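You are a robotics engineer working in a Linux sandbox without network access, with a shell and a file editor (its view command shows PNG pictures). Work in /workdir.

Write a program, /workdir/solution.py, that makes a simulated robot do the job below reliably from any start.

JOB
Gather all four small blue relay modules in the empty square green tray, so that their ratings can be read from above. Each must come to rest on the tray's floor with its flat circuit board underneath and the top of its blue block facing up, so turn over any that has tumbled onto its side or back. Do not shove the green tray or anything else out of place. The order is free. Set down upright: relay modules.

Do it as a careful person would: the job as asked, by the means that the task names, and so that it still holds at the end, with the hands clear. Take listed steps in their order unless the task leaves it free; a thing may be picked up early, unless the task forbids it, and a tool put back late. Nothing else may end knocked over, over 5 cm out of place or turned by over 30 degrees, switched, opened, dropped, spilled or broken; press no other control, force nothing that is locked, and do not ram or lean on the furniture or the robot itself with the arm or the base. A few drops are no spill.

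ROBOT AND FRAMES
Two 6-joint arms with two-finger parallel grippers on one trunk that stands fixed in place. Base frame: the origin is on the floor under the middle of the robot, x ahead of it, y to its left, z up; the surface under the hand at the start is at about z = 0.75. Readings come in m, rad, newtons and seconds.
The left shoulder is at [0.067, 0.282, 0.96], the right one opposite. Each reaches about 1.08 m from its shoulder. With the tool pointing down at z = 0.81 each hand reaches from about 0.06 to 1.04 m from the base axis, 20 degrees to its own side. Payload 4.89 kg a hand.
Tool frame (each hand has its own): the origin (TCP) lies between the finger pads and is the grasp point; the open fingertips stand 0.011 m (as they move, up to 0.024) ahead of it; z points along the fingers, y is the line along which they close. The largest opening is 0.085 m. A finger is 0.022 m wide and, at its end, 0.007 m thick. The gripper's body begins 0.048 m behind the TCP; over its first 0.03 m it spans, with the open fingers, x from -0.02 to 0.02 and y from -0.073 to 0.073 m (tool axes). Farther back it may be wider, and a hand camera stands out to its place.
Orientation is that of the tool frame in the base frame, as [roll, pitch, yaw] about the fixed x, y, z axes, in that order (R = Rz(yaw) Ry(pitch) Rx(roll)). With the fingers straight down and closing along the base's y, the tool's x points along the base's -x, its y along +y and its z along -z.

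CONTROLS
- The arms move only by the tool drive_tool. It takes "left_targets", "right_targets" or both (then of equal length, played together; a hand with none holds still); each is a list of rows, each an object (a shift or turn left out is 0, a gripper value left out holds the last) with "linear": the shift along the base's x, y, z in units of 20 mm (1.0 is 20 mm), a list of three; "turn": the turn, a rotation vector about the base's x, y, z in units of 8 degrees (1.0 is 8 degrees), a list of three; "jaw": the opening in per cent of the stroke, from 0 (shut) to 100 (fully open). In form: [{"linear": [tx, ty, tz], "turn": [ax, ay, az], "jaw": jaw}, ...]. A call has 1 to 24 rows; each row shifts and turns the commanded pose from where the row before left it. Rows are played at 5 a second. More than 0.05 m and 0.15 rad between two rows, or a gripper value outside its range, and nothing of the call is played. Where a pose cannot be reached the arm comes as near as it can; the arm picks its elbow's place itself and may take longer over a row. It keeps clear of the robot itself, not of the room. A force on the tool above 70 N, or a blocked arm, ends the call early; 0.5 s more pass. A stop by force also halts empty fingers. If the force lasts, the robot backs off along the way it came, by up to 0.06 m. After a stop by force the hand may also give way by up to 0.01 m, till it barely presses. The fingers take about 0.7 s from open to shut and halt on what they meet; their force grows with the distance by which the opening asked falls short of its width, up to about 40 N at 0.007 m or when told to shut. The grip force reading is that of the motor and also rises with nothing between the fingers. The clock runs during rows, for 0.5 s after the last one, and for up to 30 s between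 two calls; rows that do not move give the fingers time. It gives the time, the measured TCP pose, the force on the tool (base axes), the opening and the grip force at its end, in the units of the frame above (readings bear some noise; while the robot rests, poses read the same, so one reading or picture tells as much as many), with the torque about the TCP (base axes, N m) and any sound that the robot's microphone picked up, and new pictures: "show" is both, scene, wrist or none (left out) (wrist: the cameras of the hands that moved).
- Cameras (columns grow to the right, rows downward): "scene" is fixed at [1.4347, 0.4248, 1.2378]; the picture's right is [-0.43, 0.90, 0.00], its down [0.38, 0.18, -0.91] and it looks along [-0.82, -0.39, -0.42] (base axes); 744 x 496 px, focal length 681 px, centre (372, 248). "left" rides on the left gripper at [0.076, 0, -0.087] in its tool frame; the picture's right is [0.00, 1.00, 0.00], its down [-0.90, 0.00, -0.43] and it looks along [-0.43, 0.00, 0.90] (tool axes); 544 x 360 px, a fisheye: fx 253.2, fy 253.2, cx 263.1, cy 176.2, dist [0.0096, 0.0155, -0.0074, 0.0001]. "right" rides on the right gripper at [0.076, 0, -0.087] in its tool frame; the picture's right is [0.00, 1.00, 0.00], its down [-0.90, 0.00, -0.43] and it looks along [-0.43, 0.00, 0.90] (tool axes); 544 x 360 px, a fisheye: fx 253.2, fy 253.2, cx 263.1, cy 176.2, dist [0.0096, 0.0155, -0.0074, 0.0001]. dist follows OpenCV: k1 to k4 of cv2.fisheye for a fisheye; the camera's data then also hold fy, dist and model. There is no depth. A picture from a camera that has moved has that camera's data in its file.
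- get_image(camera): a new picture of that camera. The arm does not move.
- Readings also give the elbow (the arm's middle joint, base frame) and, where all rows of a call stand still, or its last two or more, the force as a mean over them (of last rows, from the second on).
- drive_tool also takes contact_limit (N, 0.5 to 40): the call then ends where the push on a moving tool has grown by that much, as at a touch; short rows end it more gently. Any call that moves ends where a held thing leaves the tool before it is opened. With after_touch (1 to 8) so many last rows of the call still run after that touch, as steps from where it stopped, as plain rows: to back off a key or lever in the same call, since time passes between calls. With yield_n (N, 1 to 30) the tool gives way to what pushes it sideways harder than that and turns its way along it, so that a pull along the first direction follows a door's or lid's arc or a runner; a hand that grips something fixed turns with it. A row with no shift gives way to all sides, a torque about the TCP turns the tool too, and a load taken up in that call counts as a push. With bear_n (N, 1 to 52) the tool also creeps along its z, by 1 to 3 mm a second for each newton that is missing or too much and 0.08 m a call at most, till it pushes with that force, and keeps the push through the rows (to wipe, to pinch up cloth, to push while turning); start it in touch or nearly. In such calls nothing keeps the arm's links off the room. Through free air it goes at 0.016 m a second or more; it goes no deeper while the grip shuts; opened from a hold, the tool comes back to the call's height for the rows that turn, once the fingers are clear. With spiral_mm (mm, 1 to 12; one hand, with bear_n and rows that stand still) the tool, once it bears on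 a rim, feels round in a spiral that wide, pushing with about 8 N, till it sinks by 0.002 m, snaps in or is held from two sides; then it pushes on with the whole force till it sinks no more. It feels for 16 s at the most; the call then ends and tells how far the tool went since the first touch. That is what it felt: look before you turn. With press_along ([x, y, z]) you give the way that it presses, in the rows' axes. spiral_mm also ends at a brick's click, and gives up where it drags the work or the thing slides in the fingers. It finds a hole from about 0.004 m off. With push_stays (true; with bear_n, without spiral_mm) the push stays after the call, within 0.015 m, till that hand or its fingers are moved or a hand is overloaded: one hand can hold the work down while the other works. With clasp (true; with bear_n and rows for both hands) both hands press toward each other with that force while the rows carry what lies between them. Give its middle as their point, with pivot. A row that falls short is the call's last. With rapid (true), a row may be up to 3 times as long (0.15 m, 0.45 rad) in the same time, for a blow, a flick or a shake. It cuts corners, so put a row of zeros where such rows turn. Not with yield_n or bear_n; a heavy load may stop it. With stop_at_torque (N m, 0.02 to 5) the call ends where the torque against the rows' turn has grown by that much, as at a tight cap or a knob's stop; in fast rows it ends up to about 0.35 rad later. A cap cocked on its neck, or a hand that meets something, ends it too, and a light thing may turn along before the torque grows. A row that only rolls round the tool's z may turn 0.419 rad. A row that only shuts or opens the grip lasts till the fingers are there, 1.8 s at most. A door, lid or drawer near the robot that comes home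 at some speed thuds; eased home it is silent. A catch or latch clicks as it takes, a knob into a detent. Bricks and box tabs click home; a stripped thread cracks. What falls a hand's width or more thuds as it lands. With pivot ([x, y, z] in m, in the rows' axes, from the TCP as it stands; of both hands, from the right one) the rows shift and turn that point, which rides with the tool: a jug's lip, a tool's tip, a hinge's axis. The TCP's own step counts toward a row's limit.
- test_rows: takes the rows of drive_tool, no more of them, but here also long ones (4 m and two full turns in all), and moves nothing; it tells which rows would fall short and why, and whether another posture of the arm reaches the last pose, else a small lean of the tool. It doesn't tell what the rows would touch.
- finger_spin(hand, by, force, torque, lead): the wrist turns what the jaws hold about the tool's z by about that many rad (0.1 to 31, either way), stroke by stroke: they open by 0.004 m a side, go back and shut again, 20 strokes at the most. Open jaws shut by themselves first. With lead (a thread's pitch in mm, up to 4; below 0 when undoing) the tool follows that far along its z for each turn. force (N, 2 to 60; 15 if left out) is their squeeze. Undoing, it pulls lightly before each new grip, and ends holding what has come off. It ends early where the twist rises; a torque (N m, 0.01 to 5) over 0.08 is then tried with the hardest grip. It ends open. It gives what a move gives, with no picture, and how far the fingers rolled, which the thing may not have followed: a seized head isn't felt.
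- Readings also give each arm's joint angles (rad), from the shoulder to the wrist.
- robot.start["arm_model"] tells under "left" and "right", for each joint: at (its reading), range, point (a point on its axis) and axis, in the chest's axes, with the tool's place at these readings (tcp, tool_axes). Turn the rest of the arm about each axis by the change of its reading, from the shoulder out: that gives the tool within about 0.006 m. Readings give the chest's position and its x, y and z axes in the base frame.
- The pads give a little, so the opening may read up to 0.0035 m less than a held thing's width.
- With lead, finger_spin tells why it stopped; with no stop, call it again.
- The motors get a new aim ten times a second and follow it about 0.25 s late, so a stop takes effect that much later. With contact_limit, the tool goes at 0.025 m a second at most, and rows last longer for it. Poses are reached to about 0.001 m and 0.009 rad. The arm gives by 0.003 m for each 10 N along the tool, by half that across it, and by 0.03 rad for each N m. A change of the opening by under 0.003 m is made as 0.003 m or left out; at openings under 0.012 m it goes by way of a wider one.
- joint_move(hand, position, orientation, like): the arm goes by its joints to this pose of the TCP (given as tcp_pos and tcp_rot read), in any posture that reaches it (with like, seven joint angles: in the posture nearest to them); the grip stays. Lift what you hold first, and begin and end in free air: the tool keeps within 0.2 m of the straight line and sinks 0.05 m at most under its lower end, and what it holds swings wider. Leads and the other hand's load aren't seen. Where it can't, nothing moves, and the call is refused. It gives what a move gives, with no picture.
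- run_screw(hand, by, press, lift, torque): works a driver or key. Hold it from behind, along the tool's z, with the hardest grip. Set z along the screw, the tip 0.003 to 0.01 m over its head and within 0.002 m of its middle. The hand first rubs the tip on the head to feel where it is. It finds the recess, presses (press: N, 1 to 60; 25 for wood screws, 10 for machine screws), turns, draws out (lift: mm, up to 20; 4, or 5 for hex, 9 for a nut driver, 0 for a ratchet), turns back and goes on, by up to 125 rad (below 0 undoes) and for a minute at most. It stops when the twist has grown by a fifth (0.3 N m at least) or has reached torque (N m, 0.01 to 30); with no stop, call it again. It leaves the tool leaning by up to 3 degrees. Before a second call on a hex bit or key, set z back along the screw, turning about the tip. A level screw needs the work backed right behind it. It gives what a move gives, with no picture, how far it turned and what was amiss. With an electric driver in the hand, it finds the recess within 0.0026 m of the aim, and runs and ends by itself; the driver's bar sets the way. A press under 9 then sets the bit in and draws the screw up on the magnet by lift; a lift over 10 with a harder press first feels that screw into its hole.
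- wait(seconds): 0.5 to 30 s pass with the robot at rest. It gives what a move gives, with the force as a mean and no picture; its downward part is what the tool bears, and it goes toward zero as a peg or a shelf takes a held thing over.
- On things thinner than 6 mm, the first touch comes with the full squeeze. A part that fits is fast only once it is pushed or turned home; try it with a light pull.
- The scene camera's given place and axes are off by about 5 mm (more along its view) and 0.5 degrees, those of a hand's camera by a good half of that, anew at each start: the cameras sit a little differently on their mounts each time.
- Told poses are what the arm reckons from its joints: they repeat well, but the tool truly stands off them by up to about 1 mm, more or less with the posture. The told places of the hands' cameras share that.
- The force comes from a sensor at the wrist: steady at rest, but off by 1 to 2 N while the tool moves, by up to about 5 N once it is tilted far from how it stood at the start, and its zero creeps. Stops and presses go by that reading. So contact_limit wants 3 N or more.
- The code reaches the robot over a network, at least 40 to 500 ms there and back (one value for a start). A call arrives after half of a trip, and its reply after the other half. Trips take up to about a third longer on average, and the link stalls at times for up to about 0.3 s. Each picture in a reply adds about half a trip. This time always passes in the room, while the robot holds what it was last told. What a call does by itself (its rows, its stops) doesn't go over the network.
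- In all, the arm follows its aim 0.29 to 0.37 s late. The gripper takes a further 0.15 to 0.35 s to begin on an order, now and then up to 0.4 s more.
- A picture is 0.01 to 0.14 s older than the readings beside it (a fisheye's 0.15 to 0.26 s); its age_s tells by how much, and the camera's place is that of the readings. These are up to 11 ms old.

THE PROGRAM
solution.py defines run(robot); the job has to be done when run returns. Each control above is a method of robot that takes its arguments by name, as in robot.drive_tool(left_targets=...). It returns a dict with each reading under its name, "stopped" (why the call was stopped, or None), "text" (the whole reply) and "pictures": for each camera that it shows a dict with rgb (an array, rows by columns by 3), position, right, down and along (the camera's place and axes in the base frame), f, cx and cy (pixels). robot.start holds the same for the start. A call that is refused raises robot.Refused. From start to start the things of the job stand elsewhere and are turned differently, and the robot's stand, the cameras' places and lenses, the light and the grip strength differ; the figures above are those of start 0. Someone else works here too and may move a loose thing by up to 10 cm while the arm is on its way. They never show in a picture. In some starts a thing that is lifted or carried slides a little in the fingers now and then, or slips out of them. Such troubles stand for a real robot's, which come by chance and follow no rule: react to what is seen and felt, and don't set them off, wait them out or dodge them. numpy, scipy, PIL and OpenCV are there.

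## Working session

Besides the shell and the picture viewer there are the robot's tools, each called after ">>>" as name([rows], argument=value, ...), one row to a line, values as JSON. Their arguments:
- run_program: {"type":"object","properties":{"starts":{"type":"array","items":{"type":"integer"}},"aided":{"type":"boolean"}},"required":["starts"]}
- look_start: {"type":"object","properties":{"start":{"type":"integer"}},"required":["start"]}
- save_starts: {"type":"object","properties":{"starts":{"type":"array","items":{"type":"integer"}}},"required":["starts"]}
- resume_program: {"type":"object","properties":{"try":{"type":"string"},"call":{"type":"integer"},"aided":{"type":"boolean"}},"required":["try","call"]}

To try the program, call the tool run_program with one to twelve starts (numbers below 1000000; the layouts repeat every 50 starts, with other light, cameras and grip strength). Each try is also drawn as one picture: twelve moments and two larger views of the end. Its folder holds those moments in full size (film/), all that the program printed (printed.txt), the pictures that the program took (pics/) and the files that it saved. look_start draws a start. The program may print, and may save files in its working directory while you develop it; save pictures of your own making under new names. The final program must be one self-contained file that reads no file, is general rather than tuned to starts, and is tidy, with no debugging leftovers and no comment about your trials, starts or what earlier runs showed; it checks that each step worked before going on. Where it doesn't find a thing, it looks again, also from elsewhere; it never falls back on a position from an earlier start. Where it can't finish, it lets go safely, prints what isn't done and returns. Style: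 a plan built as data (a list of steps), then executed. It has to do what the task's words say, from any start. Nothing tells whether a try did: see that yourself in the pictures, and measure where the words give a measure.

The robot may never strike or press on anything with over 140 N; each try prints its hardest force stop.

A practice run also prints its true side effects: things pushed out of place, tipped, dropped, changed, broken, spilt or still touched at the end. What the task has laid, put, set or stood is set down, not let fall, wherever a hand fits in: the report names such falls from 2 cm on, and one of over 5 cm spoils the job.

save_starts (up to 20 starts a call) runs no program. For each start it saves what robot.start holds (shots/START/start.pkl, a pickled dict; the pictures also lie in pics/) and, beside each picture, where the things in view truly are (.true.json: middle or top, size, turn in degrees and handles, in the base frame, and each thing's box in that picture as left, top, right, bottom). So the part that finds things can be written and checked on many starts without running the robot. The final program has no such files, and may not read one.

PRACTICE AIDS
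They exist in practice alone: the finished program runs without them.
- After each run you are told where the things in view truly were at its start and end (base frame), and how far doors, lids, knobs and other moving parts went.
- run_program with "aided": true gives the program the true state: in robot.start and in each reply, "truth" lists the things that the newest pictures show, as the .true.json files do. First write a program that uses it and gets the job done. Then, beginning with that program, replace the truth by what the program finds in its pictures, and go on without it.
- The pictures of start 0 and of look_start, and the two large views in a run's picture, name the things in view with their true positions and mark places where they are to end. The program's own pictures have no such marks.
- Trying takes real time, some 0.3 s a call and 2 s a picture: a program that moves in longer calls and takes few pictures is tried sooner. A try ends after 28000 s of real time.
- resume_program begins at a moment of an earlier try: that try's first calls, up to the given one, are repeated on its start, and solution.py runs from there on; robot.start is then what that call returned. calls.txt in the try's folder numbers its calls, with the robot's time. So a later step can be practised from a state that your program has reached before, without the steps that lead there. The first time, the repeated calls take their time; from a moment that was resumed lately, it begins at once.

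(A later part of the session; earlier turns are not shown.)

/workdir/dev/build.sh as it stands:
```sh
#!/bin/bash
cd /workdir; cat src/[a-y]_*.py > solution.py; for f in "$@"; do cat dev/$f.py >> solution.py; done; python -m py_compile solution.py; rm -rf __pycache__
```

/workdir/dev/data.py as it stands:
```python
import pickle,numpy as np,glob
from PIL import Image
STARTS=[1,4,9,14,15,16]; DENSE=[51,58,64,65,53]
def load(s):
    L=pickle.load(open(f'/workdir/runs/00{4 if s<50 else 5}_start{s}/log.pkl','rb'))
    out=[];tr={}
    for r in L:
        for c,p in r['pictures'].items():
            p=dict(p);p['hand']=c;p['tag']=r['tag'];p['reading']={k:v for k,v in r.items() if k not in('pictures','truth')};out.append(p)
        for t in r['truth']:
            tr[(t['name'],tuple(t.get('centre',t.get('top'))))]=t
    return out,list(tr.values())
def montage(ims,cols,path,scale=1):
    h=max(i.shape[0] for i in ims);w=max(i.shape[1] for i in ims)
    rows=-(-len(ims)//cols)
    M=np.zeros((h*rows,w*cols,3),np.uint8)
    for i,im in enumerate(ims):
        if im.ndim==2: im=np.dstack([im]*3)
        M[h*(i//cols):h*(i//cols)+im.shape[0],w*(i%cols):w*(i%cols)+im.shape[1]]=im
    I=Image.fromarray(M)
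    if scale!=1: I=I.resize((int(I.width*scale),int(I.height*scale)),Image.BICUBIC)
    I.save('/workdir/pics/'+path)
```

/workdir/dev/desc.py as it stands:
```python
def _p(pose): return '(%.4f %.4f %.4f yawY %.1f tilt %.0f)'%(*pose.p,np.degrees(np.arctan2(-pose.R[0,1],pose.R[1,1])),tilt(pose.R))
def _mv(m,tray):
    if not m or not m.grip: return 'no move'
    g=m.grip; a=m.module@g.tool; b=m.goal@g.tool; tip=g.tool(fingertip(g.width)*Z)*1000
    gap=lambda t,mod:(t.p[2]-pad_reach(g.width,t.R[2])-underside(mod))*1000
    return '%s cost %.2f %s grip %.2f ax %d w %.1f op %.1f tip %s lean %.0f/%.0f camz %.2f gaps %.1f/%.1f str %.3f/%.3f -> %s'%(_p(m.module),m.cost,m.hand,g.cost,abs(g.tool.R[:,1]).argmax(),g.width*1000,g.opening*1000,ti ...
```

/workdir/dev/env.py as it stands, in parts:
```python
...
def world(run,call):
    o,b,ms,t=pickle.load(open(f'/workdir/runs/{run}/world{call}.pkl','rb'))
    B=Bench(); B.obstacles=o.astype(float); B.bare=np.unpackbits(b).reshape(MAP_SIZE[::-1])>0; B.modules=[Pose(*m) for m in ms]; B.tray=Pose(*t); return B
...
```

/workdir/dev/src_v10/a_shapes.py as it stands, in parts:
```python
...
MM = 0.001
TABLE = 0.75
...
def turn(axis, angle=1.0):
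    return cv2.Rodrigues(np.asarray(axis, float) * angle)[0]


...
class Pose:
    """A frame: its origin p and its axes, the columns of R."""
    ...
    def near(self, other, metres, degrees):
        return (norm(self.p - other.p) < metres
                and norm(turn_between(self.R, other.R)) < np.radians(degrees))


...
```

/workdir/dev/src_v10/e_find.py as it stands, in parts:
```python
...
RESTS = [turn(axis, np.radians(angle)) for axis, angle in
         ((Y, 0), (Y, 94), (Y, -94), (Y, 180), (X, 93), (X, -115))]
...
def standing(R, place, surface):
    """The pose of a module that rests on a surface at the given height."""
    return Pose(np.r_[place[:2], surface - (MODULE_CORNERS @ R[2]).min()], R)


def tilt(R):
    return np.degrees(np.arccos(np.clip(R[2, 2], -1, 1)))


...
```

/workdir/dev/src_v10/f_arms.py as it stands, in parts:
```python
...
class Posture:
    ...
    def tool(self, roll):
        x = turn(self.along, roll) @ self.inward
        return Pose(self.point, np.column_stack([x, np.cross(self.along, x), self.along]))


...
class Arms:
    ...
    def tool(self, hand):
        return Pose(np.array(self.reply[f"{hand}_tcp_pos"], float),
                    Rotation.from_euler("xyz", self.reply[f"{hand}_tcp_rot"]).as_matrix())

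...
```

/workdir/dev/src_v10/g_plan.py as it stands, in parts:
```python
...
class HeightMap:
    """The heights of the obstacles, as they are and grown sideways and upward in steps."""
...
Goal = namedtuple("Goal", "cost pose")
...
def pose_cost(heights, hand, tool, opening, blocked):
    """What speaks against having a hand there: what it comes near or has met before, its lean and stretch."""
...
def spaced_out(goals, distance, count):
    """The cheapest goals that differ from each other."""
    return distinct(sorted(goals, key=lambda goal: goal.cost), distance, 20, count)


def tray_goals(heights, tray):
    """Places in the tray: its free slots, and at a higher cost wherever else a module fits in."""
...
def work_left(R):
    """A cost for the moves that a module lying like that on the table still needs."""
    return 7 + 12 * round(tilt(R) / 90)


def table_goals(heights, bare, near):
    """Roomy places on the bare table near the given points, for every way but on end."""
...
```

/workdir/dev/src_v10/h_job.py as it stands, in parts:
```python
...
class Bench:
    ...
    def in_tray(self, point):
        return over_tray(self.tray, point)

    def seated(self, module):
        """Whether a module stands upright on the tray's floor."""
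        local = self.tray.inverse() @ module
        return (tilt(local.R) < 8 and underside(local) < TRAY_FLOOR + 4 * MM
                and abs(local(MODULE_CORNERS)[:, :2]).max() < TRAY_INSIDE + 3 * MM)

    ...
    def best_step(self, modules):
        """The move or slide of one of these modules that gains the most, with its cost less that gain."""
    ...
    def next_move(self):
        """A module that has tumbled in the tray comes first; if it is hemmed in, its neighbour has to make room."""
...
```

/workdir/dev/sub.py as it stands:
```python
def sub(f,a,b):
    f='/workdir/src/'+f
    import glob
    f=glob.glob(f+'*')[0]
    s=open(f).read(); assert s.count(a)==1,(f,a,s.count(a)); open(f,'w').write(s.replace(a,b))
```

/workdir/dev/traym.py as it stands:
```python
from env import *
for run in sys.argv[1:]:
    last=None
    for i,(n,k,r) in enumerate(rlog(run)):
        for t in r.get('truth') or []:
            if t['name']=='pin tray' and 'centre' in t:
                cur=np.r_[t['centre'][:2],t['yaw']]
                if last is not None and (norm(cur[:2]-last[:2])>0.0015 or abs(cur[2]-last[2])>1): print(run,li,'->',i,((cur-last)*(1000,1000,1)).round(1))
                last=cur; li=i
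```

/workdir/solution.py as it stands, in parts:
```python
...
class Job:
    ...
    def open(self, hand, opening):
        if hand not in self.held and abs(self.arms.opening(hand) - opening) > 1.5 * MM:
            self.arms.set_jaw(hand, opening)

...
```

```bash
cd /workdir/dev; export OMP_NUM_THREADS=1; cat > e1.py <<'EOF'
from sub import sub
sub('g_','''    return 7 + 12 * round(tilt(R) / 90)

''','''    return 6 + 12 * round(tilt(R) / 90)


@lru_cache(maxsize=None)
def onward_grips(rest):
    """The best grip, either way round, for the next move of a module that lies in one of the first four RESTS."""
    ups = np.array([RESTS[rest][2], RESTS[(0, 0, 0, 1)[rest]][2]])
    best = min(itertools.chain(*grip_families(ups)), key=lambda grip: grip.cost)
    return best, other_way_round(best)


def onward_cost(heights, pose, rest):
    """What would speak against picking a module up again from there."""
    return min(pose_cost(heights, hand, pose @ grip.tool, grip.opening, [])
               for hand in HANDS for grip in onward_grips(rest))

''')
sub('g_','''    return [Goal(cost + work_left(rest), standing(turn(Z, k * np.pi / 6) @ rest, spot.p, TABLE))
            for cost, spot in spaced_out(spots, 0.05, 5) for rest in RESTS[:4] for k in range(12)]''',
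'''    goals = []
    for (cost, spot), rest, k in itertools.product(spaced_out(spots, 0.05, 5), range(4), range(12)):
        pose = standing(turn(Z, k * np.pi / 6) @ RESTS[rest], spot.p, TABLE)
        goals.append(Goal(cost + work_left(pose.R) + min(onward_cost(heights, pose, rest), 12), pose))
    return goals''')
sub('g_','''            yield [grip._replace(tool=grip.tool @ Pose(np.zeros(3), turn(Z, np.pi))) for grip in grips]''',
'''            yield [other_way_round(grip) for grip in grips]''')
sub('g_','''def grip_families(''','''def other_way_round(grip):
    return grip._replace(tool=grip.tool @ Pose(np.zeros(3), turn(Z, np.pi)))


def grip_families(''')
sub('g_','''+ 2 * sum(tool.near(other, 12 * MM, 20)''','''+ 3 * sum(tool.near(other, 12 * MM, 20)''')
sub('h_','''    def goals(self, heights, place, below=np.inf):
        """Where a module can go from a place: the tray, or the table in ways that leave less work than that."""
        on_table = table_goals(heights, self.bare, [place, self.tray.p])
        goals = tray_goals(heights, self.tray) + [goal for goal in on_table if work_left(goal.pose.R) < below]
        return sorted(goals, key=lambda goal: goal.cost)''',
'''    def goals(self, heights, place, work=np.inf):
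        """Where a module can go from a place. Ways to lie on the table that leave that much work get ever dearer."""
        on_table = [Goal(cost + 2 * len(self.placed) * (work_left(pose.R) >= work), pose)
                    for cost, pose in table_goals(heights, self.bare, [place, self.tray.p])]
        return sorted(tray_goals(heights, self.tray) + on_table, key=lambda goal: goal.cost)''')
EOF
python e1.py; cat > t46.py <<'EOF'
from env import *
for run,c in [('020_start201',500),('020_start201',608),('020_start201',431),('020_start201',205),('014_start111',688),('014_start111',721),('019_start203',254),('019_start210',195),('019_start213',293),('016_start111',372)]:
  B=world(run,c); B.first_tray=B.tray; B.placed=[m for m in B.modules if B.seated(m) or c in (608,431,721)]
  t=time.time(); mv=B.next_move(); print(run,c,_mv(mv,B.tray),'%.0fs'%(time.time()-t))
  for k in range(3):
    if B.in_tray(mv.goal.p): break
    B.modules.remove(mv.module); B.modules.append(mv.goal); B.placed.append(mv.goal)
    mv=B.best_step([mv.goal]); print('     then',_mv(mv,B.tray))
EOF
python t46.py | sed 's/tip \[[^]]*\]//'
```

```text
020_start201 500 (0.6940 0.1001 0.7651 yawY 23.4 tilt 102) cost 6.14 left grip 0.28 ax 2 w 16.0 op 31.0  lean 29/6 camz -0.43 gaps 9.5/5.6 str 0.488/0.641 -> (0.5400 -0.1550 0.7581 yawY 60.0 tilt 94) 8s
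     then (0.5400 -0.1550 0.7581 yawY 60.0 tilt 94) cost -3.39 right grip 5.26 ax 1 w 30.3 op 45.3  lean 57/37 camz 0.84 gaps 3.2/1.3 str 0.283/0.282 -> (0.5400 -0.1550 0.7587 yawY -150.0 tilt 0)
     then (0.5400 -0.1550 0.7587 yawY -150.0 tilt 0) cost -5.29 right grip 0.02 ax 0 w 15.0 op 30.0  lean 0/0 camz 0.00 gaps 6.2/6.2 str 0.436/0.745 -> (-0.0180 0.0222 0.0107 yawY 0.0 tilt 0)
020_start201 608 (0.7203 -0.0352 0.7581 yawY -179.9 tilt 94) cost 17.79 right grip 0.06 ax 2 w 16.0 op 31.0  lean 6/6 camz -0.09 gaps 5.8/5.8 str 0.684/0.436 -> (0.5550 -0.1400 0.7581 yawY -60.0 tilt 94) 3s
     then (0.5550 -0.1400 0.7581 yawY -60.0 tilt 94) cost -3.27 right grip 5.26 ax 1 w 30.3 op 45.3  lean 57/37 camz 0.84 gaps 3.2/1.3 str 0.494/0.282 -> (0.5400 -0.1550 0.7587 yawY -150.0 tilt 0)
     then (0.5400 -0.1550 0.7587 yawY -150.0 tilt 0) cost -5.31 right grip 0.02 ax 0 w 15.0 op 30.0  lean 0/0 camz 0.00 gaps 6.2/6.2 str 0.436/0.701 -> (-0.0180 -0.0222 0.0107 yawY -0.0 tilt 0)
020_start201 431 (0.5577 -0.1414 0.7581 yawY -89.7 tilt 94) cost 13.29 right grip 9.77 ax 1 w 30.3 op 37.3  lean 37/57 camz -0.60 gaps 2.3/4.9 str 0.391/0.281 -> (0.5400 -0.1550 0.7587 yawY 60.0 tilt 0) 1s
     then (0.5400 -0.1550 0.7587 yawY 60.0 tilt 0) cost -5.32 right grip 0.02 ax 0 w 15.0 op 30.0  lean 0/0 camz 0.00 gaps 6.2/6.2 str 0.435/0.738 -> (-0.0180 0.0222 0.0107 yawY 180.0 tilt 0)
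020_start201 205 (0.7143 0.0896 0.7603 yawY 132.3 tilt 180) cost -3.51 left grip 2.32 ax 1 w 39.0 op 54.0  lean 33/53 camz -0.54 gaps 1.2/0.9 str 0.495/0.577 -> (0.5100 -0.1700 0.7581 yawY -120.0 tilt 94) 7s
     then (0.5100 -0.1700 0.7581 yawY -120.0 tilt 94) cost -3.44 right grip 5.13 ax 1 w 30.3 op 45.3  lean 57/37 camz 0.84 gaps 1.9/2.2 str 0.242/0.270 -> (0.5250 -0.1550 0.7587 yawY 30.0 tilt 0)
     then (0.5250 -0.1550 0.7587 yawY 30.0 tilt 0) cost -5.30 right grip 0.02 ax 0 w 15.0 op 30.0  lean 0/0 camz 0.00 gaps 6.2/6.2 str 0.423/0.741 -> (0.0180 0.0222 0.0107 yawY 180.0 tilt 0)
014_start111 688 (0.7430 0.0953 0.7597 yawY 134.6 tilt 94) cost 10.60 left grip 2.14 ax 1 w 39.0 op 46.0  lean 30/30 camz 0.50 gaps 2.4/2.4 str 0.779/0.640 -> (0.8100 0.2500 0.7581 yawY -90.0 tilt 94) 5s
     then (0.8100 0.2500 0.7581 yawY -90.0 tilt 94) cost -3.09 left grip 5.26 ax 1 w 30.3 op 45.3  lean 57/37 camz 0.84 gaps 3.2/1.3 str 0.644/0.561 -> (0.8100 0.2500 0.7587 yawY 120.0 tilt 0)
     then (0.8100 0.2500 0.7587 yawY 120.0 tilt 0) cost -5.23 left grip 0.02 ax 0 w 15.0 op 30.0  lean 0/0 camz 0.00 gaps 6.2/6.2 str 0.658/0.640 -> (0.0180 0.0222 0.0107 yawY 180.0 tilt 0)
014_start111 721 (0.8124 0.2490 0.7581 yawY -91.2 tilt 94) cost 19.88 left grip 0.16 ax 2 w 16.0 op 31.0  lean 11/11 camz -0.17 gaps 5.5/5.5 str 0.610/0.492 -> (0.6900 0.2350 0.7581 yawY -90.0 tilt 94) 3s
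     then (0.6900 0.2350 0.7581 yawY -90.0 tilt 94) cost -2.64 left grip 5.26 ax 1 w 30.3 op 45.3  lean 57/37 camz 0.84 gaps 3.2/1.3 str 0.522/0.399 -> (0.6900 0.2350 0.7587 yawY 150.0 tilt 0)
     then (0.6900 0.2350 0.7587 yawY 150.0 tilt 0) cost -5.26 left grip 0.02 ax 0 w 15.0 op 30.0  lean 0/0 camz 0.00 gaps 6.2/6.2 str 0.546/0.640 -> (0.0180 0.0222 0.0107 yawY 180.0 tilt 0)
019_start203 254 (0.6071 0.0091 0.7581 yawY 40.4 tilt 94) cost -2.59 left grip 5.26 ax 1 w 30.3 op 45.3  lean 57/37 camz 0.84 gaps 3.2/1.3 str 0.566/0.451 -> (0.4950 -0.1400 0.7587 yawY 120.0 tilt 0) 1s
     then (0.4950 -0.1400 0.7587 yawY 120.0 tilt 0) cost -4.94 right grip 0.02 ax 0 w 15.0 op 30.0  lean 0/0 camz 0.00 gaps 6.2/6.2 str 0.401/0.693 -> (0.0180 -0.0222 0.0107 yawY -180.0 tilt 0)
019_start210 195 (0.6429 0.0467 0.7581 yawY 40.9 tilt 94) cost -2.48 left grip 5.26 ax 1 w 30.3 op 45.3  lean 57/37 camz 0.84 gaps 3.2/1.3 str 0.562/0.437 -> (0.5100 -0.1100 0.7587 yawY 120.0 tilt 0) 3s
     then (0.5100 -0.1100 0.7587 yawY 120.0 tilt 0) cost -4.91 right grip 0.02 ax 0 w 15.0 op 30.0  lean 0/0 camz 0.00 gaps 6.2/6.2 str 0.431/0.745 -> (0.0180 -0.0222 0.0107 yawY 180.0 tilt 0)
019_start213 293 (0.5700 0.0455 0.7581 yawY 41.0 tilt 94) cost -3.25 left grip 5.26 ax 1 w 30.3 op 45.3  lean 57/37 camz 0.84 gaps 3.2/1.3 str 0.516/0.238 -> (0.4950 0.1600 0.7587 yawY 150.0 tilt 0) 1s
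     then (0.4950 0.1600 0.7587 yawY 150.0 tilt 0) cost -4.94 left grip 0.02 ax 0 w 15.0 op 30.0  lean 0/0 camz 0.00 gaps 6.2/6.2 str 0.394/0.519 -> (0.0180 -0.0222 0.0107 yawY 180.0 tilt 0)
016_start111 372 (0.6421 -0.0262 0.7581 yawY 40.7 tilt 94) cost -1.82 left grip 5.26 ax 1 w 30.3 op 45.3  lean 57/37 camz 0.84 gaps 3.2/1.3 str 0.616/0.530 -> (0.8250 0.2650 0.7587 yawY 150.0 tilt 0) 2s
     then (0.8250 0.2650 0.7587 yawY 150.0 tilt 0) cost -4.76 left grip 0.02 ax 0 w 15.0 op 30.0  lean 0/0 camz 0.00 gaps 6.2/6.2 str 0.671/0.630 -> (0.0180 0.0222 0.0107 yawY 180.0 tilt 0)
```

```bash
cd /workdir/dev; export OMP_NUM_THREADS=1; cat > t47.py <<'EOF'
from env import *
H=HeightMap(np.zeros((0,3)),[])
for rest in range(4):
    g=onward_grips(rest)[0]
    P=[standing(turn(Z,k*np.pi/6)@RESTS[rest],np.array([0.6,0.1]),TABLE) for k in range(12)]
    print(rest,g.cost,g.width,180-tilt((P[0]@g.tool).R),np.round([onward_cost(H,p,rest) for p in P],1))
    ups = np.array([RESTS[rest][2], RESTS[(0, 0, 0, 1)[rest]][2]])
    for f in list(grip_families(ups))[::2]:
        if f and rest:
            g=min(f,key=lambda g:g.cost); print('    ',round(g.cost,2),g.width,round(180-tilt((P[0]@g.tool).R)),np.round([min(pose_cost(H,h,p@gg.tool,gg.opening,[]) for h in HANDS for gg in (g,other_way_round(g))) for p in P],1))
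EOF
python t47.py
```

```text
0 0.02201704621095735 0.015 5.729832625434028e-05 [0.3 0.3 0.3 0.3 0.3 0.3 0.3 0.3 0.3 0.3 0.3 0.3]
1 3.9139799055115114 0.0303 62.000000000022325 [ 7.7  7.5  7.5  7.4  7.4  7.5 16.2  7.5  7.5  7.5  7.5  7.6]
     5.91 0.039 47 [1.  1.  1.  1.  1.  1.1 1.  1.  1.  1.  1.  1.1]
     5.64 0.0303 52 [1.2 1.2 1.2 1.1 1.1 1.2 1.2 1.2 1.2 1.2 1.2 1.2]
     5.11 0.039 42 [0.9 0.9 0.9 0.8 0.8 0.7 0.7 0.8 0.8 0.9 0.9 0.9]
     5.13 0.0303 57 [1.6 1.5 1.5 1.5 1.5 1.6 1.5 1.5 1.5 1.5 1.5 1.6]
     5.28 0.039 37 [0.8 0.8 0.7 0.7 0.7 0.6 0.6 0.7 0.7 0.7 0.8 0.8]
     3.91 0.0303 62 [ 7.7  7.5  7.5  7.4  7.4  7.5 16.2  7.5  7.5  7.5  7.5  7.6]
     4.5 0.039 32 [0.7 0.7 0.6 0.6 0.6 0.5 0.5 0.6 0.6 0.6 0.7 0.7]
2 3.9139799055115114 0.0303 62.000000000022325 [16.5  7.5  7.5  7.5  7.5  7.6  7.7  7.5  7.5  7.4  7.4  7.5]
     5.91 0.039 47 [1.  1.  1.  1.  1.  1.1 1.  1.  1.  1.  1.  1.1]
     5.11 0.039 42 [0.7 0.8 0.8 0.9 0.9 0.9 0.9 0.9 0.9 0.8 0.8 0.7]
     5.64 0.0303 52 [1.2 1.2 1.2 1.2 1.2 1.2 1.2 1.2 1.2 1.1 1.1 1.2]
     5.28 0.039 37 [0.6 0.7 0.7 0.7 0.8 0.8 0.8 0.8 0.7 0.7 0.7 0.6]
     5.13 0.0303 57 [1.5 1.5 1.5 1.5 1.5 1.6 1.6 1.5 1.5 1.5 1.5 1.6]
     4.5 0.039 32 [0.5 0.6 0.6 0.6 0.7 0.7 0.7 0.7 0.6 0.6 0.6 0.5]
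     3.91 0.0303 62 [16.5  7.5  7.5  7.5  7.5  7.6  7.7  7.5  7.5  7.4  7.4  7.5]
3 2.0034794046054403 0.039 28.00000000007364 [0.6 0.6 0.6 0.5 0.5 0.5 0.5 0.5 0.5 0.6 0.6 0.6]
     2.85 0.039 43 [0.9 0.9 0.9 0.9 0.8 0.7 0.8 0.8 0.8 0.9 0.9 0.9]
     2.55 0.039 48 [1.1 1.1 1.  1.  1.  1.1 1.  1.  1.  1.1 1.1 1.1]
     2.77 0.039 38 [0.8 0.8 0.8 0.7 0.7 0.6 0.7 0.7 0.7 0.8 0.8 0.8]
     2.44 0.039 53 [1.2 1.2 1.2 1.2 1.1 1.3 1.2 1.2 1.2 1.2 1.2 1.2]
     2.32 0.039 33 [0.7 0.7 0.7 0.6 0.6 0.5 0.6 0.6 0.6 0.7 0.7 0.7]
     2.31 0.039 58 [2.3 2.3 2.2 2.2 2.2 2.3 2.3 2.2 2.2 2.2 2.3 2.3]
     2.0 0.039 28 [0.6 0.6 0.6 0.5 0.5 0.5 0.5 0.5 0.5 0.6 0.6 0.6]
```

```bash
cd /workdir/dev; export OMP_NUM_THREADS=1; cat > e2.py <<'EOF'
from sub import sub
sub('g_','''    """The best grip, either way round, for the next move of a module that lies in one of the first four RESTS."""
    ups = np.array([RESTS[rest][2], RESTS[(0, 0, 0, 1)[rest]][2]])
    best = min(itertools.chain(*grip_families(ups)), key=lambda grip: grip.cost)
    return best, other_way_round(best)
''','''    """Typical grips for the next move of a module that lies in one of the first four RESTS."""
    ups = np.array([RESTS[rest][2], RESTS[(0, 0, 0, 1)[rest]][2]])
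    return [min(grips, key=lambda grip: grip.cost) for grips in grip_families(ups, leans=[0]) if grips]
''')
sub('g_','''            yield [other_way_round(grip) for grip in grips]''','''            yield [grip._replace(tool=grip.tool @ Pose(np.zeros(3), turn(Z, np.pi))) for grip in grips]''')
sub('g_','''def other_way_round(grip):
    return grip._replace(tool=grip.tool @ Pose(np.zeros(3), turn(Z, np.pi)))


''','')
EOF
python e2.py; python t46.py | sed 's/tip \[[^]]*\]//; s/camz.*str [0-9./]*//'
```

```text
020_start201 500 (0.6940 0.1001 0.7651 yawY 23.4 tilt 102) cost -0.31 left grip 0.28 ax 2 w 16.0 op 31.0  lean 29/6  -> (0.5400 -0.1550 0.7581 yawY 60.0 tilt 94) 6s
     then (0.5400 -0.1550 0.7581 yawY 60.0 tilt 94) cost -3.45 right grip 5.26 ax 1 w 30.3 op 45.3  lean 57/37  -> (0.5400 -0.1550 0.7587 yawY -150.0 tilt 0)
     then (0.5400 -0.1550 0.7587 yawY -150.0 tilt 0) cost -5.29 right grip 0.02 ax 0 w 15.0 op 30.0  lean 0/0  -> (-0.0180 0.0222 0.0107 yawY 0.0 tilt 0)
020_start201 608 (0.7203 -0.0352 0.7581 yawY -179.9 tilt 94) cost 11.30 right grip 0.06 ax 2 w 16.0 op 31.0  lean 4/4  -> (0.5550 -0.1400 0.7581 yawY 30.0 tilt 94) 3s
     then (0.5550 -0.1400 0.7581 yawY 30.0 tilt 94) cost -3.13 left grip 5.26 ax 1 w 30.3 op 45.3  lean 57/37  -> (0.5400 -0.1550 0.7587 yawY 120.0 tilt 0)
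     then (0.5400 -0.1550 0.7587 yawY 120.0 tilt 0) cost -5.37 right grip 0.02 ax 0 w 15.0 op 30.0  lean 0/0  -> (-0.0180 -0.0222 0.0107 yawY 180.0 tilt 0)
020_start201 431 (0.5577 -0.1414 0.7581 yawY -89.7 tilt 94) cost 10.47 right grip 0.04 ax 2 w 16.0 op 31.0  lean 4/4  -> (0.5400 -0.1550 0.7581 yawY -120.0 tilt 94) 3s
     then (0.5400 -0.1550 0.7581 yawY -120.0 tilt 94) cost -3.52 right grip 5.13 ax 1 w 30.3 op 45.3  lean 57/37  -> (0.5400 -0.1550 0.7587 yawY -0.0 tilt 0)
     then (0.5400 -0.1550 0.7587 yawY -0.0 tilt 0) cost -5.24 right grip 0.03 ax 0 w 15.0 op 30.0  lean 5/5  -> (-0.0180 0.0222 0.0107 yawY 180.0 tilt 0)
020_start201 205 (0.7143 0.0896 0.7603 yawY 132.3 tilt 180) cost -9.96 left grip 2.32 ax 1 w 39.0 op 54.0  lean 33/53  -> (0.5100 -0.1700 0.7581 yawY -120.0 tilt 94) 4s
     then (0.5100 -0.1700 0.7581 yawY -120.0 tilt 94) cost -3.50 right grip 5.13 ax 1 w 30.3 op 45.3  lean 57/37  -> (0.5250 -0.1550 0.7587 yawY 30.0 tilt 0)
     then (0.5250 -0.1550 0.7587 yawY 30.0 tilt 0) cost -5.30 right grip 0.02 ax 0 w 15.0 op 30.0  lean 0/0  -> (0.0180 0.0222 0.0107 yawY 180.0 tilt 0)
014_start111 688 (0.7430 0.0953 0.7597 yawY 134.6 tilt 94) cost 4.13 left grip 2.14 ax 1 w 39.0 op 46.0  lean 30/30  -> (0.8100 0.2500 0.7581 yawY -60.0 tilt 94) 5s
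     then (0.8100 0.2500 0.7581 yawY -60.0 tilt 94) cost -1.96 left grip 5.11 ax 1 w 39.0 op 54.0  lean 42/52  -> (0.8100 0.2500 0.7587 yawY 90.0 tilt 0)
     then (0.8100 0.2500 0.7587 yawY 90.0 tilt 0) cost -5.26 left grip 0.02 ax 0 w 15.0 op 30.0  lean 0/0  -> (0.0180 0.0222 0.0107 yawY 180.0 tilt 0)
014_start111 721 (0.8124 0.2490 0.7581 yawY -91.2 tilt 94) cost 13.43 left grip 0.16 ax 2 w 16.0 op 31.0  lean 11/11  -> (0.6900 0.2350 0.7581 yawY -90.0 tilt 94) 3s
     then (0.6900 0.2350 0.7581 yawY -90.0 tilt 94) cost -2.71 left grip 5.26 ax 1 w 30.3 op 45.3  lean 57/37  -> (0.6900 0.2350 0.7587 yawY 180.0 tilt 0)
     then (0.6900 0.2350 0.7587 yawY 180.0 tilt 0) cost -5.24 left grip 0.02 ax 0 w 15.0 op 30.0  lean 0/0  -> (0.0180 0.0222 0.0107 yawY -0.0 tilt 0)
019_start203 254 (0.6071 0.0091 0.7581 yawY 40.4 tilt 94) cost -2.59 left grip 5.26 ax 1 w 30.3 op 45.3  lean 57/37  -> (0.5850 0.2050 0.7587 yawY 180.0 tilt 0) 1s
     then (0.5850 0.2050 0.7587 yawY 180.0 tilt 0) cost -4.88 left grip 0.02 ax 0 w 15.0 op 30.0  lean 0/0  -> (0.0180 -0.0222 0.0107 yawY 0.0 tilt 0)
019_start210 195 (0.6429 0.0467 0.7581 yawY 40.9 tilt 94) cost -2.48 left grip 5.26 ax 1 w 30.3 op 45.3  lean 57/37  -> (0.5100 -0.1100 0.7587 yawY 120.0 tilt 0) 3s
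     then (0.5100 -0.1100 0.7587 yawY 120.0 tilt 0) cost -4.91 right grip 0.02 ax 0 w 15.0 op 30.0  lean 0/0  -> (0.0180 -0.0222 0.0107 yawY 180.0 tilt 0)
019_start213 293 (0.5700 0.0455 0.7581 yawY 41.0 tilt 94) cost -3.30 left grip 5.26 ax 1 w 30.3 op 45.3  lean 57/37  -> (0.4950 0.1600 0.7587 yawY 150.0 tilt 0) 1s
     then (0.4950 0.1600 0.7587 yawY 150.0 tilt 0) cost -4.94 left grip 0.02 ax 0 w 15.0 op 30.0  lean 0/0  -> (0.0180 -0.0222 0.0107 yawY 180.0 tilt 0)
016_start111 372 (0.6421 -0.0262 0.7581 yawY 40.7 tilt 94) cost -1.84 left grip 5.26 ax 1 w 30.3 op 45.3  lean 57/37  -> (0.8250 0.2650 0.7587 yawY 150.0 tilt 0) 3s
     then (0.8250 0.2650 0.7587 yawY 150.0 tilt 0) cost -4.76 left grip 0.02 ax 0 w 15.0 op 30.0  lean 0/0  -> (0.0180 0.0222 0.0107 yawY 180.0 tilt 0)
```

```bash
cd /workdir/runs; for s in 219 217; do echo == $s; grep 'MOVE\|!!\|close\|DROP' 020_start$s/notes.txt | sed 's/tip \[[^]]*\]//; s/camz.*str [0-9./]*//' | grep -B2 -A1 'slipped' | cut -c1-200; done; cd ../dev; python traym.py 020_start217 020_start218 020_start219 020_start201 020_start209
```

```text
== 219
 238   400 MOVE (0.8782 -0.2820 0.7628 yawY -50.9 tilt 0) cost -4.01 right grip 0.51 ax 0 w 15.0 op 30.0  lean 0/0  -> (0.0180 -0.0222 0.0107 yawY 0.0 tilt 0)
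 247   426 close right tcp [ 0.8736 -0.2836  0.7838] w 15.2 F [-0.9, -0.2, 1.2] 
 251   433 !! carry: the module slipped out of the fingers
 266   450 MOVE (0.6411 -0.0244 0.7581 yawY 40.6 tilt 94) cost -3.10 right grip 5.26 ax 1 w 30.3 op 45.3  lean 57/37  -> (0.5550 -0.1400 0.7587 yawY -150.0 tilt 0)
 281   472 MOVE (0.6411 -0.0249 0.7581 yawY 40.7 tilt 94) cost -3.11 right grip 5.26 ax 1 w 30.3 op 45.3  lean 57/37  -> (0.5550 -0.1400 0.7587 yawY -150.0 tilt 0)
 291   499 close right tcp [ 0.6308 -0.0385  0.7753] w 30.8 F [-1.1, -1.1, 1.5] 
 298   513 !! carry: the module slipped out of the fingers
 312   531 MOVE (0.5487 -0.1512 0.7587 yawY -162.3 tilt 0) cost -6.29 right grip 0.02 ax 0 w 15.0 op 30.0  lean 0/0  -> (0.0180 -0.0222 0.0107 yawY 0.0 tilt 0)
 321   556 close right tcp [ 0.5515 -0.1545  0.7809] w 15.2 F [-1.0, -0.1, 0.5] 
 326   566 !! carry: the module slipped out of the fingers
 342   585 MOVE (0.6627 0.0205 0.7587 yawY -71.2 tilt 0) cost -6.27 right grip 0.02 ax 0 w 15.0 op 30.0  lean 0/0  -> (0.0180 -0.0222 0.0107 yawY 0.0 tilt 0)
== 217
 100   151 MOVE (0.7796 0.3261 0.7587 yawY 167.5 tilt 0) cost -6.26 left grip 0.02 ax 0 w 15.0 op 30.0  lean 0/0  -> (-0.0180 -0.0222 0.0107 yawY 180.0 tilt 0)
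 109   178 close left tcp [0.7784 0.3228 0.7811] w 15.5 F [-0.2, 0.7, 0.7] 
 113   186 !! carry: the module slipped out of the fingers
 127   203 MOVE (0.6861 0.0141 0.7587 yawY 55.9 tilt 0) cost -6.02 left grip 0.15 ax 0 w 15.0 op 30.0  lean 15/15  -> (0.0180 0.0222 0.0107 yawY 180.0 tilt 0)
--
 254   438 MOVE (0.6429 0.0451 0.7581 yawY 40.6 tilt 94) cost -3.39 left grip 5.26 ax 1 w 30.3 op 45.3  lean 57/37  -> (0.5700 0.1750 0.7587 yawY 180.0 tilt 0)
 264   466 close left tcp [0.631  0.0324 0.7755] w 30.9 F [-0.4, 2.8, -1.1] 
 269   476 !! carry: the module slipped out of the fingers
 284   495 MOVE (0.6223 0.1449 0.7583 yawY 70.1 tilt 180) cost -6.71 left grip 2.43 ax 1 w 39.0 op 54.0  lean 53/33  -> (0.5700 0.1750 0.7581 yawY 150.0 tilt 94)
020_start209 168 -> 169 [ 4. -1.  0.]
```

```bash
cd /workdir/dev; ./build.sh; cd ..; awk 'length>120 {print FILENAME": "FNR": "length}' solution.py; python -m pyflakes solution.py 2>&1 | head; python - <<'EOF'
import ast,re,collections
s=open('/workdir/solution.py').read(); t=ast.parse(s)
names=collections.Counter(re.findall(r'[A-Za-z_]\w*',s))
for n in ast.walk(t):
    if isinstance(n,(ast.FunctionDef,ast.ClassDef)) and names[n.name]<2: print('unused def',n.name)
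    if isinstance(n,ast.Name) and isinstance(n.ctx,ast.Store) and names[n.id]<2: print('unused name',n.id)
    if isinstance(n,ast.Attribute) and isinstance(n.ctx,ast.Store) and names[n.attr]<2: print('unused attr',n.attr)
    if isinstance(n,ast.FunctionDef):
        loads={m.id for m in ast.walk(n) if isinstance(m,ast.Name) and isinstance(m.ctx,ast.Load)}
        for a in n.args.args:
            if a.arg not in loads and a.arg!='self': print('unused arg',n.name,a.arg)
        for m in ast.walk(n):
            if isinstance(m,ast.Name) and isinstance(m.ctx,ast.Store) and m.id not in loads and m.id!='_': print('unused local',n.name,m.id)
EOF
```

```text
python3.13: No module named pyflakes
unused def run
unused def __matmul__
unused def __call__
```

```bash
cd /workdir/dev; python - <<'EOF'
from sub import sub
sub('a_','''looking again. A tumbled module is turned on a free patch of the table, a quarter turn at a time.
''','''looking again. A tumbled module is turned on a free patch of the table, a quarter turn at a time;
one that lies too near the tray's wall to be gripped is first slid clear with the fingertips.
''')
EOF
./build.sh desc trace drop rec
```

```text
(no output)
```

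>>> run_program(starts=[251,214,215,216,200], aided=true)

```text
start 251: the program ran to its end; ended at 1338 s after 662 calls; force stops 0; side effects: none; picture: runs/021_start251/film.png
truly, at the start (base frame, m): relay module middle [0.877, -0.283, 0.762], turned -51.0 degrees; pin tray top [0.7, 0.106, 0.752], turned -135.0 degrees; relay module middle [0.64, -0.038, 0.758], turned 155.0 degrees; relay module middle [0.702, 0.264, 0.759], turned 167.0 degrees; relay module middle [0.661, -0.067, 0.759], turned 31.0 degrees; fuse carrier middle [0.673, -0.248, 0.813], turned -135.0 degrees; driver power plug middle [0.762, -0.162, 0.817], turned -135.0 degrees; pulse dial middle [0.639, -0.201, 0.805], turned to -60.0 degrees (shut -120.0, open 120.0); fire button middle [0.663, -0.164, 0.797], slid to -0.0 (shut 0.0, open 0.002); auto switch middle [0.688, -0.139, 0.8], turned to 8.0 degrees (shut 8.0, open -8.0); coil driver middle [0.689, -0.18, 0.781], turned -135.0 degrees; arm switch middle [0.712, -0.115, 0.8], turned to 8.0 degrees (shut 8.0, open -8.0); usb cable middle [0.696, -0.389, 0.782]; pliers handle middle [0.642, -0.339, 0.755], turned to 0.0 degrees (shut 0.0, open 30.0); sensor wire middle [0.768, -0.392, 0.773]; sensor wire middle [0.764, -0.394, 0.773]
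truly, at the end (base frame, m): relay module middle [0.703, 0.134, 0.761], turned -45.0 degrees; pin tray top [0.7, 0.106, 0.752], turned -135.0 degrees; relay module middle [0.689, 0.077, 0.761], turned 136.0 degrees; relay module middle [0.67, 0.099, 0.761], turned 136.0 degrees; relay module middle [0.728, 0.108, 0.761], turned 135.0 degrees; taped coil middle [0.553, -0.625, 0.789], turned -98.0 degrees; sensor wire middle [0.496, -0.428, 0.754]; sensor wire middle [0.504, -0.428, 0.755]; coil lead middle [0.525, -0.415, 0.754]; coil lead middle [0.513, -0.408, 0.752]; charcoal track curve middle [0.631, -0.507, 0.783], turned -135.0 degrees; speckled track curve middle [0.589, -0.759, 0.787], turned -135.0 degrees; usb plug middle [0.669, -0.565, 0.759], turned 5.0 degrees; controller board middle [0.674, -0.619, 0.757], turned 5.0 degrees; long-nose pliers middle [0.61, -0.351, 0.755], turned 139.0 degrees; coil lead middle [0.751, -0.509, 0.818]
truly, parts that move: pulse dial turns from -120 (shut) to 120 (open) degrees: -60 at the start, -60 to -60 on the way, -60 at the end; fire button slides from 0 (shut) to 2 (open) mm: -0 at the start, -0 to -0 on the way, -0 at the end; auto switch turns from 8 (shut) to -8 (open) degrees: 8 at the start, 8 to 8 on the way, 8 at the end; arm switch turns from 8 (shut) to -8 (open) degrees: 8 at the start, 8 to 8 on the way, 8 at the end; pliers handle turns from 0 (shut) to 30 (open) degrees: 0 at the start, 0 to 0 on the way, 0 at the end; volts dial turns from -120 (shut) to 120 (open) degrees: 0 at the start, 0 to 0 on the way, 0 at the end; supply power switch turns from 8 (shut) to -8 (open) degrees: 8 at the start, 8 to 8 on the way, 8 at the end; front long box flap turns from 0 (shut) to 190 (open) degrees: 229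 at the start, 229 to 229 on the way, 229 at the end
centre_over_goal: test drop
centre_over_goal: test drop
centre_over_goal: test drop
centre_over_module: the module doesn't show where it was
centre_over_goal: test drop
All four relay modules stand upright in the tray.

start 214: the program ran to its end; ended at 1447 s after 718 calls; force stops 0; side effects: none; picture: runs/021_start214/film.png
truly, at the start (base frame, m): relay module middle [0.877, -0.283, 0.762], turned -51.0 degrees; pin tray top [0.7, 0.106, 0.752], turned -135.0 degrees; relay module middle [0.642, -0.025, 0.758], turned -139.0 degrees; relay module middle [1.045, 0.324, 0.759], turned -101.0 degrees; relay module middle [0.381, -0.097, 0.759], turned -63.0 degrees; fuse carrier middle [0.673, -0.248, 0.813], turned -135.0 degrees; pulse dial middle [0.639, -0.201, 0.805], turned to -60.0 degrees (shut -120.0, open 120.0); fire button middle [0.663, -0.164, 0.797], slid to -0.0 (shut 0.0, open 0.002); auto switch middle [0.688, -0.139, 0.8], turned to 8.0 degrees (shut 8.0, open -8.0); driver power plug middle [0.762, -0.162, 0.817], turned -135.0 degrees; coil driver middle [0.689, -0.18, 0.781], turned -135.0 degrees; usb cable middle [0.696, -0.389, 0.782]; pliers handle middle [0.642, -0.339, 0.755], turned to 0.0 degrees (shut 0.0, open 30.0); long-nose pliers middle [0.61, -0.351, 0.755], turned 139.0 degrees; arm switch middle [0.712, -0.115, 0.8], turned to 8.0 degrees (shut 8.0, open -8.0); coil lead middle [0.525, -0.415, 0.754]
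truly, at the end (base frame, m): relay module middle [0.727, 0.109, 0.761], turned -45.0 degrees; pin tray top [0.701, 0.106, 0.752], turned -135.0 degrees; relay module middle [0.692, 0.077, 0.761], turned -12.0 degrees; relay module middle [0.704, 0.136, 0.761], turned 135.0 degrees; relay module middle [0.672, 0.104, 0.761], turned -45.0 degrees; coil lead middle [0.519, -0.602, 0.796]; steel ball middle [0.549, -0.649, 0.798], turned -135.0 degrees; taped coil middle [0.553, -0.625, 0.789], turned -98.0 degrees; sensor wire middle [0.496, -0.428, 0.754]; sensor wire middle [0.504, -0.428, 0.755]; coil lead middle [0.525, -0.415, 0.754]; coil lead middle [0.513, -0.408, 0.752]; charcoal track curve middle [0.631, -0.507, 0.783], turned -135.0 degrees; speckled track curve middle [0.589, -0.759, 0.787], turned -135.0 degrees; usb plug middle [0.669, -0.565, 0.759], turned 5.0 degrees; controller board middle [0.674, -0.619, 0.757], turned 5.0 degrees
truly, parts that move: pulse dial turns from -120 (shut) to 120 (open) degrees: -60 at the start, -60 to -60 on the way, -60 at the end; fire button slides from 0 (shut) to 2 (open) mm: -0 at the start, -0 to -0 on the way, -0 at the end; auto switch turns from 8 (shut) to -8 (open) degrees: 8 at the start, 8 to 8 on the way, 8 at the end; pliers handle turns from 0 (shut) to 30 (open) degrees: 0 at the start, 0 to 0 on the way, 0 at the end; arm switch turns from 8 (shut) to -8 (open) degrees: 8 at the start, 8 to 8 on the way, 8 at the end; volts dial turns from -120 (shut) to 120 (open) degrees: 0 at the start, 0 to 0 on the way, 0 at the end; supply power switch turns from 8 (shut) to -8 (open) degrees: 8 at the start, 8 to 8 on the way, 8 at the end; front long box flap turns from 0 (shut) to 190 (open) degrees: 229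 at the start, 229 to 229 on the way, 229 at the end
centre_over_goal: test drop
centre_over_goal: test drop
centre_over_goal: test drop
carry: the module slipped out of the fingers
lower: the fingers met something before they were around the module
centre_over_goal: test drop
All four relay modules stand upright in the tray.

start 215: the program ran to its end; ended at 1531 s after 816 calls; force stops 0; side effects: relay tipped; picture: runs/021_start215/film.png
truly, at the start (base frame, m): relay module middle [0.806, -0.212, 0.762], turned -51.0 degrees; pin tray top [0.629, 0.177, 0.752], turned -135.0 degrees; relay module middle [0.571, 0.046, 0.758], turned -139.0 degrees; relay module middle [0.779, 0.114, 0.759], turned -38.0 degrees; relay module middle [0.309, -0.025, 0.759], turned -18.0 degrees; fuse carrier middle [0.602, -0.177, 0.813], turned -135.0 degrees; usb cable middle [0.625, -0.319, 0.782]; pulse dial middle [0.569, -0.13, 0.805], turned to -60.0 degrees (shut -120.0, open 120.0); pliers handle middle [0.572, -0.268, 0.755], turned to 0.0 degrees (shut 0.0, open 30.0); sensor wire middle [0.694, -0.323, 0.773]; sensor wire middle [0.697, -0.321, 0.773]; two-pin connector middle [0.606, -0.31, 0.752], turned -136.0 degrees; long-nose pliers middle [0.54, -0.28, 0.755], turned 139.0 degrees; coil lead middle [0.68, -0.438, 0.818]; driver power plug middle [0.691, -0.091, 0.817], turned -135.0 degrees; bright copper coil middle [0.686, -0.399, 0.789], turned -11.0 degrees
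truly, at the end (base frame, m): relay module middle [0.664, 0.177, 0.761], turned 141.0 degrees; pin tray top [0.63, 0.178, 0.752], turned -135.0 degrees; relay module middle [0.634, 0.21, 0.761], turned -47.0 degrees; relay module middle [0.65, 0.197, 0.76], turned 128.0 degrees; relay module middle [0.599, 0.172, 0.761], turned 135.0 degrees; coil lead middle [0.448, -0.531, 0.796]; steel ball middle [0.478, -0.578, 0.798], turned -135.0 degrees; taped coil middle [0.482, -0.554, 0.789], turned -98.0 degrees; speckled track curve middle [0.518, -0.689, 0.787], turned -135.0 degrees; jumper wire middle [0.621, -0.569, 0.796]; jumper wire middle [0.634, -0.587, 0.799]; charcoal track curve middle [0.56, -0.436, 0.783], turned -135.0 degrees; jumper wire middle [0.636, -0.575, 0.791]; controller board middle [0.603, -0.548, 0.757], turned 5.0 degrees; usb plug middle [0.599, -0.494, 0.759], turned 5.0 degrees; sensor wire middle [0.425, -0.358, 0.754]
truly, parts that move: pulse dial turns from -120 (shut) to 120 (open) degrees: -60 at the start, -60 to -60 on the way, -60 at the end; pliers handle turns from 0 (shut) to 30 (open) degrees: 0 at the start, 0 to 0 on the way, 0 at the end; fire button slides from 0 (shut) to 2 (open) mm: -0 at the start, -0 to -0 on the way, -0 at the end; auto switch turns from 8 (shut) to -8 (open) degrees: 8 at the start, 8 to 8 on the way, 8 at the end; arm switch turns from 8 (shut) to -8 (open) degrees: 8 at the start, 8 to 8 on the way, 8 at the end; volts dial turns from -120 (shut) to 120 (open) degrees: 0 at the start, 0 to 0 on the way, 0 at the end; supply power switch turns from 8 (shut) to -8 (open) degrees: 8 at the start, 8 to 8 on the way, 8 at the end; front long box flap turns from 0 (shut) to 190 (open) degrees: 229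 at the start, 229 to 229 on the way, 229 at the end
centre_over_goal: test drop
carry: the module slipped out of the fingers
centre_over_goal: test drop
centre_over_goal: test drop
centre_over_goal: test drop
lower: the fingers met something before they were around the module
Not done: 1 of the relay modules aren't upright in the tray; 0 weren't found.

start 216: the program ran to its end; ended at 1526 s after 910 calls; force stops 0; side effects: none; picture: runs/021_start216/film.png
truly, at the start (base frame, m): relay module middle [0.806, -0.212, 0.762], turned -51.0 degrees; pin tray top [0.629, 0.177, 0.752], turned -135.0 degrees; relay module middle [0.571, 0.046, 0.758], turned -139.0 degrees; relay module middle [0.626, 0.059, 0.759], turned 33.0 degrees; relay module middle [0.544, 0.214, 0.759], turned 112.0 degrees; fuse carrier middle [0.602, -0.177, 0.813], turned -135.0 degrees; driver power plug middle [0.691, -0.091, 0.817], turned -135.0 degrees; pulse dial middle [0.569, -0.13, 0.805], turned to -60.0 degrees (shut -120.0, open 120.0); usb cable middle [0.625, -0.319, 0.782]; sensor wire middle [0.697, -0.322, 0.773]; fire button middle [0.593, -0.093, 0.797], slid to -0.0 (shut 0.0, open 0.002); sensor wire middle [0.694, -0.324, 0.773]; auto switch middle [0.617, -0.068, 0.8], turned to 8.0 degrees (shut 8.0, open -8.0); coil driver middle [0.619, -0.11, 0.781], turned -135.0 degrees; paper clip middle [0.756, -0.202, 0.75], turned -135.0 degrees; arm switch middle [0.641, -0.044, 0.8], turned to 8.0 degrees (shut 8.0, open -8.0)
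truly, at the end (base frame, m): relay module middle [0.63, 0.147, 0.761], turned 134.0 degrees; pin tray top [0.63, 0.177, 0.752], turned -135.0 degrees; relay module middle [0.615, 0.295, 0.759], turned 0.0 degrees; relay module middle [0.635, 0.203, 0.761], turned -45.0 degrees; relay module middle [0.603, 0.173, 0.761], turned 135.0 degrees; steel ball middle [0.478, -0.579, 0.798], turned -135.0 degrees; taped coil middle [0.482, -0.555, 0.789], turned -98.0 degrees; speckled track curve middle [0.518, -0.689, 0.787], turned -135.0 degrees; jumper wire middle [0.621, -0.569, 0.796]; jumper wire middle [0.633, -0.587, 0.799]; charcoal track curve middle [0.56, -0.436, 0.783], turned -135.0 degrees; jumper wire middle [0.636, -0.575, 0.791]; controller board middle [0.603, -0.548, 0.757], turned 5.0 degrees; usb plug middle [0.598, -0.494, 0.759], turned 5.0 degrees; sensor wire middle [0.425, -0.358, 0.754]; sensor wire middle [0.433, -0.358, 0.755]
truly, parts that move: pulse dial turns from -120 (shut) to 120 (open) degrees: -60 at the start, -60 to -60 on the way, -60 at the end; fire button slides from 0 (shut) to 2 (open) mm: -0 at the start, -0 to -0 on the way, -0 at the end; auto switch turns from 8 (shut) to -8 (open) degrees: 8 at the start, 8 to 8 on the way, 8 at the end; arm switch turns from 8 (shut) to -8 (open) degrees: 8 at the start, 8 to 8 on the way, 8 at the end; pliers handle turns from 0 (shut) to 30 (open) degrees: 0 at the start, 0 to 0 on the way, 0 at the end; volts dial turns from -120 (shut) to 120 (open) degrees: 0 at the start, 0 to 0 on the way, 0 at the end; supply power switch turns from 8 (shut) to -8 (open) degrees: 8 at the start, 8 to 8 on the way, 8 at the end; front long box flap turns from 0 (shut) to 190 (open) degrees: 229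 at the start, 229 to 229 on the way, 229 at the end
centre_over_goal: test drop
carry: the module slipped out of the fingers
carry: the module slipped out of the fingers
lift: the module slipped out of the fingers
centre_over_goal: test drop
lift: the module slipped out of the fingers
carry: the module slipped out of the fingers
centre_over_goal: test drop
drag: a move was refused: row 1 steps farther than a row can; nothing moved
Not done: 1 of the relay modules aren't upright in the tray; 0 weren't found.

start 200: the program ran to its end; ended at 1551 s after 758 calls; force stops 0; side effects: none; picture: runs/021_start200/film.png
truly, at the start (base frame, m): relay module middle [0.841, -0.248, 0.762], turned -51.0 degrees; pin tray top [0.665, 0.141, 0.752], turned -135.0 degrees; relay module middle [0.606, 0.011, 0.758], turned -139.0 degrees; relay module middle [0.824, 0.411, 0.759], turned 163.0 degrees; relay module middle [0.545, -0.006, 0.759], turned 100.0 degrees; fuse carrier middle [0.637, -0.213, 0.813], turned -135.0 degrees; usb cable middle [0.661, -0.354, 0.782]; sensor wire middle [0.732, -0.357, 0.773]; sensor wire middle [0.729, -0.359, 0.773]; coil lead middle [0.715, -0.473, 0.818]; bright copper coil middle [0.722, -0.434, 0.789], turned -11.0 degrees; two-pin connector middle [0.642, -0.346, 0.752], turned -136.0 degrees; driver power plug middle [0.726, -0.127, 0.817], turned -135.0 degrees; paper clip middle [0.791, -0.237, 0.75], turned -135.0 degrees; pliers handle middle [0.607, -0.303, 0.755], turned to 0.0 degrees (shut 0.0, open 30.0); pulse dial middle [0.604, -0.165, 0.805], turned to -60.0 degrees (shut -120.0, open 120.0)
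truly, at the end (base frame, m): relay module middle [0.695, 0.142, 0.761], turned -44.0 degrees; pin tray top [0.665, 0.142, 0.752], turned -135.0 degrees; relay module middle [0.719, 0.266, 0.759], turned 121.0 degrees; relay module middle [0.665, 0.11, 0.761], turned -48.0 degrees; relay module middle [0.63, 0.147, 0.761], turned 136.0 degrees; coil lead middle [0.483, -0.566, 0.796]; steel ball middle [0.514, -0.614, 0.798], turned -135.0 degrees; taped coil middle [0.517, -0.59, 0.789], turned -98.0 degrees; sensor wire middle [0.581, -0.611, 0.792]; sensor wire middle [0.581, -0.624, 0.791]; speckled track curve middle [0.554, -0.724, 0.787], turned -135.0 degrees; sensor wire middle [0.46, -0.393, 0.754]; sensor wire middle [0.468, -0.393, 0.755]; charcoal track curve middle [0.596, -0.471, 0.783], turned -135.0 degrees; coil lead middle [0.489, -0.38, 0.754]; jumper wire middle [0.656, -0.605, 0.796]
truly, parts that move: pliers handle turns from 0 (shut) to 30 (open) degrees: 0 at the start, 0 to 0 on the way, 0 at the end; pulse dial turns from -120 (shut) to 120 (open) degrees: -60 at the start, -60 to -60 on the way, -60 at the end; fire button slides from 0 (shut) to 2 (open) mm: -0 at the start, -0 to -0 on the way, -0 at the end; auto switch turns from 8 (shut) to -8 (open) degrees: 8 at the start, 8 to 8 on the way, 8 at the end; arm switch turns from 8 (shut) to -8 (open) degrees: 8 at the start, 8 to 8 on the way, 8 at the end; volts dial turns from -120 (shut) to 120 (open) degrees: 0 at the start, 0 to 0 on the way, 0 at the end; supply power switch turns from 8 (shut) to -8 (open) degrees: 8 at the start, 8 to 8 on the way, 8 at the end; front long box flap turns from 0 (shut) to 190 (open) degrees: 229 at the start, 229 to 229 on the way, 229 at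 the end
centre_over_module: the module doesn't show where it was
centre_over_goal: test drop
carry: the module slipped out of the fingers
centre_over_goal: test drop
carry: the module slipped out of the fingers
centre_over_goal: test drop
centre_over_goal: test drop
Not done: 1 of the relay modules aren't upright in the tray; 0 weren't found.
```

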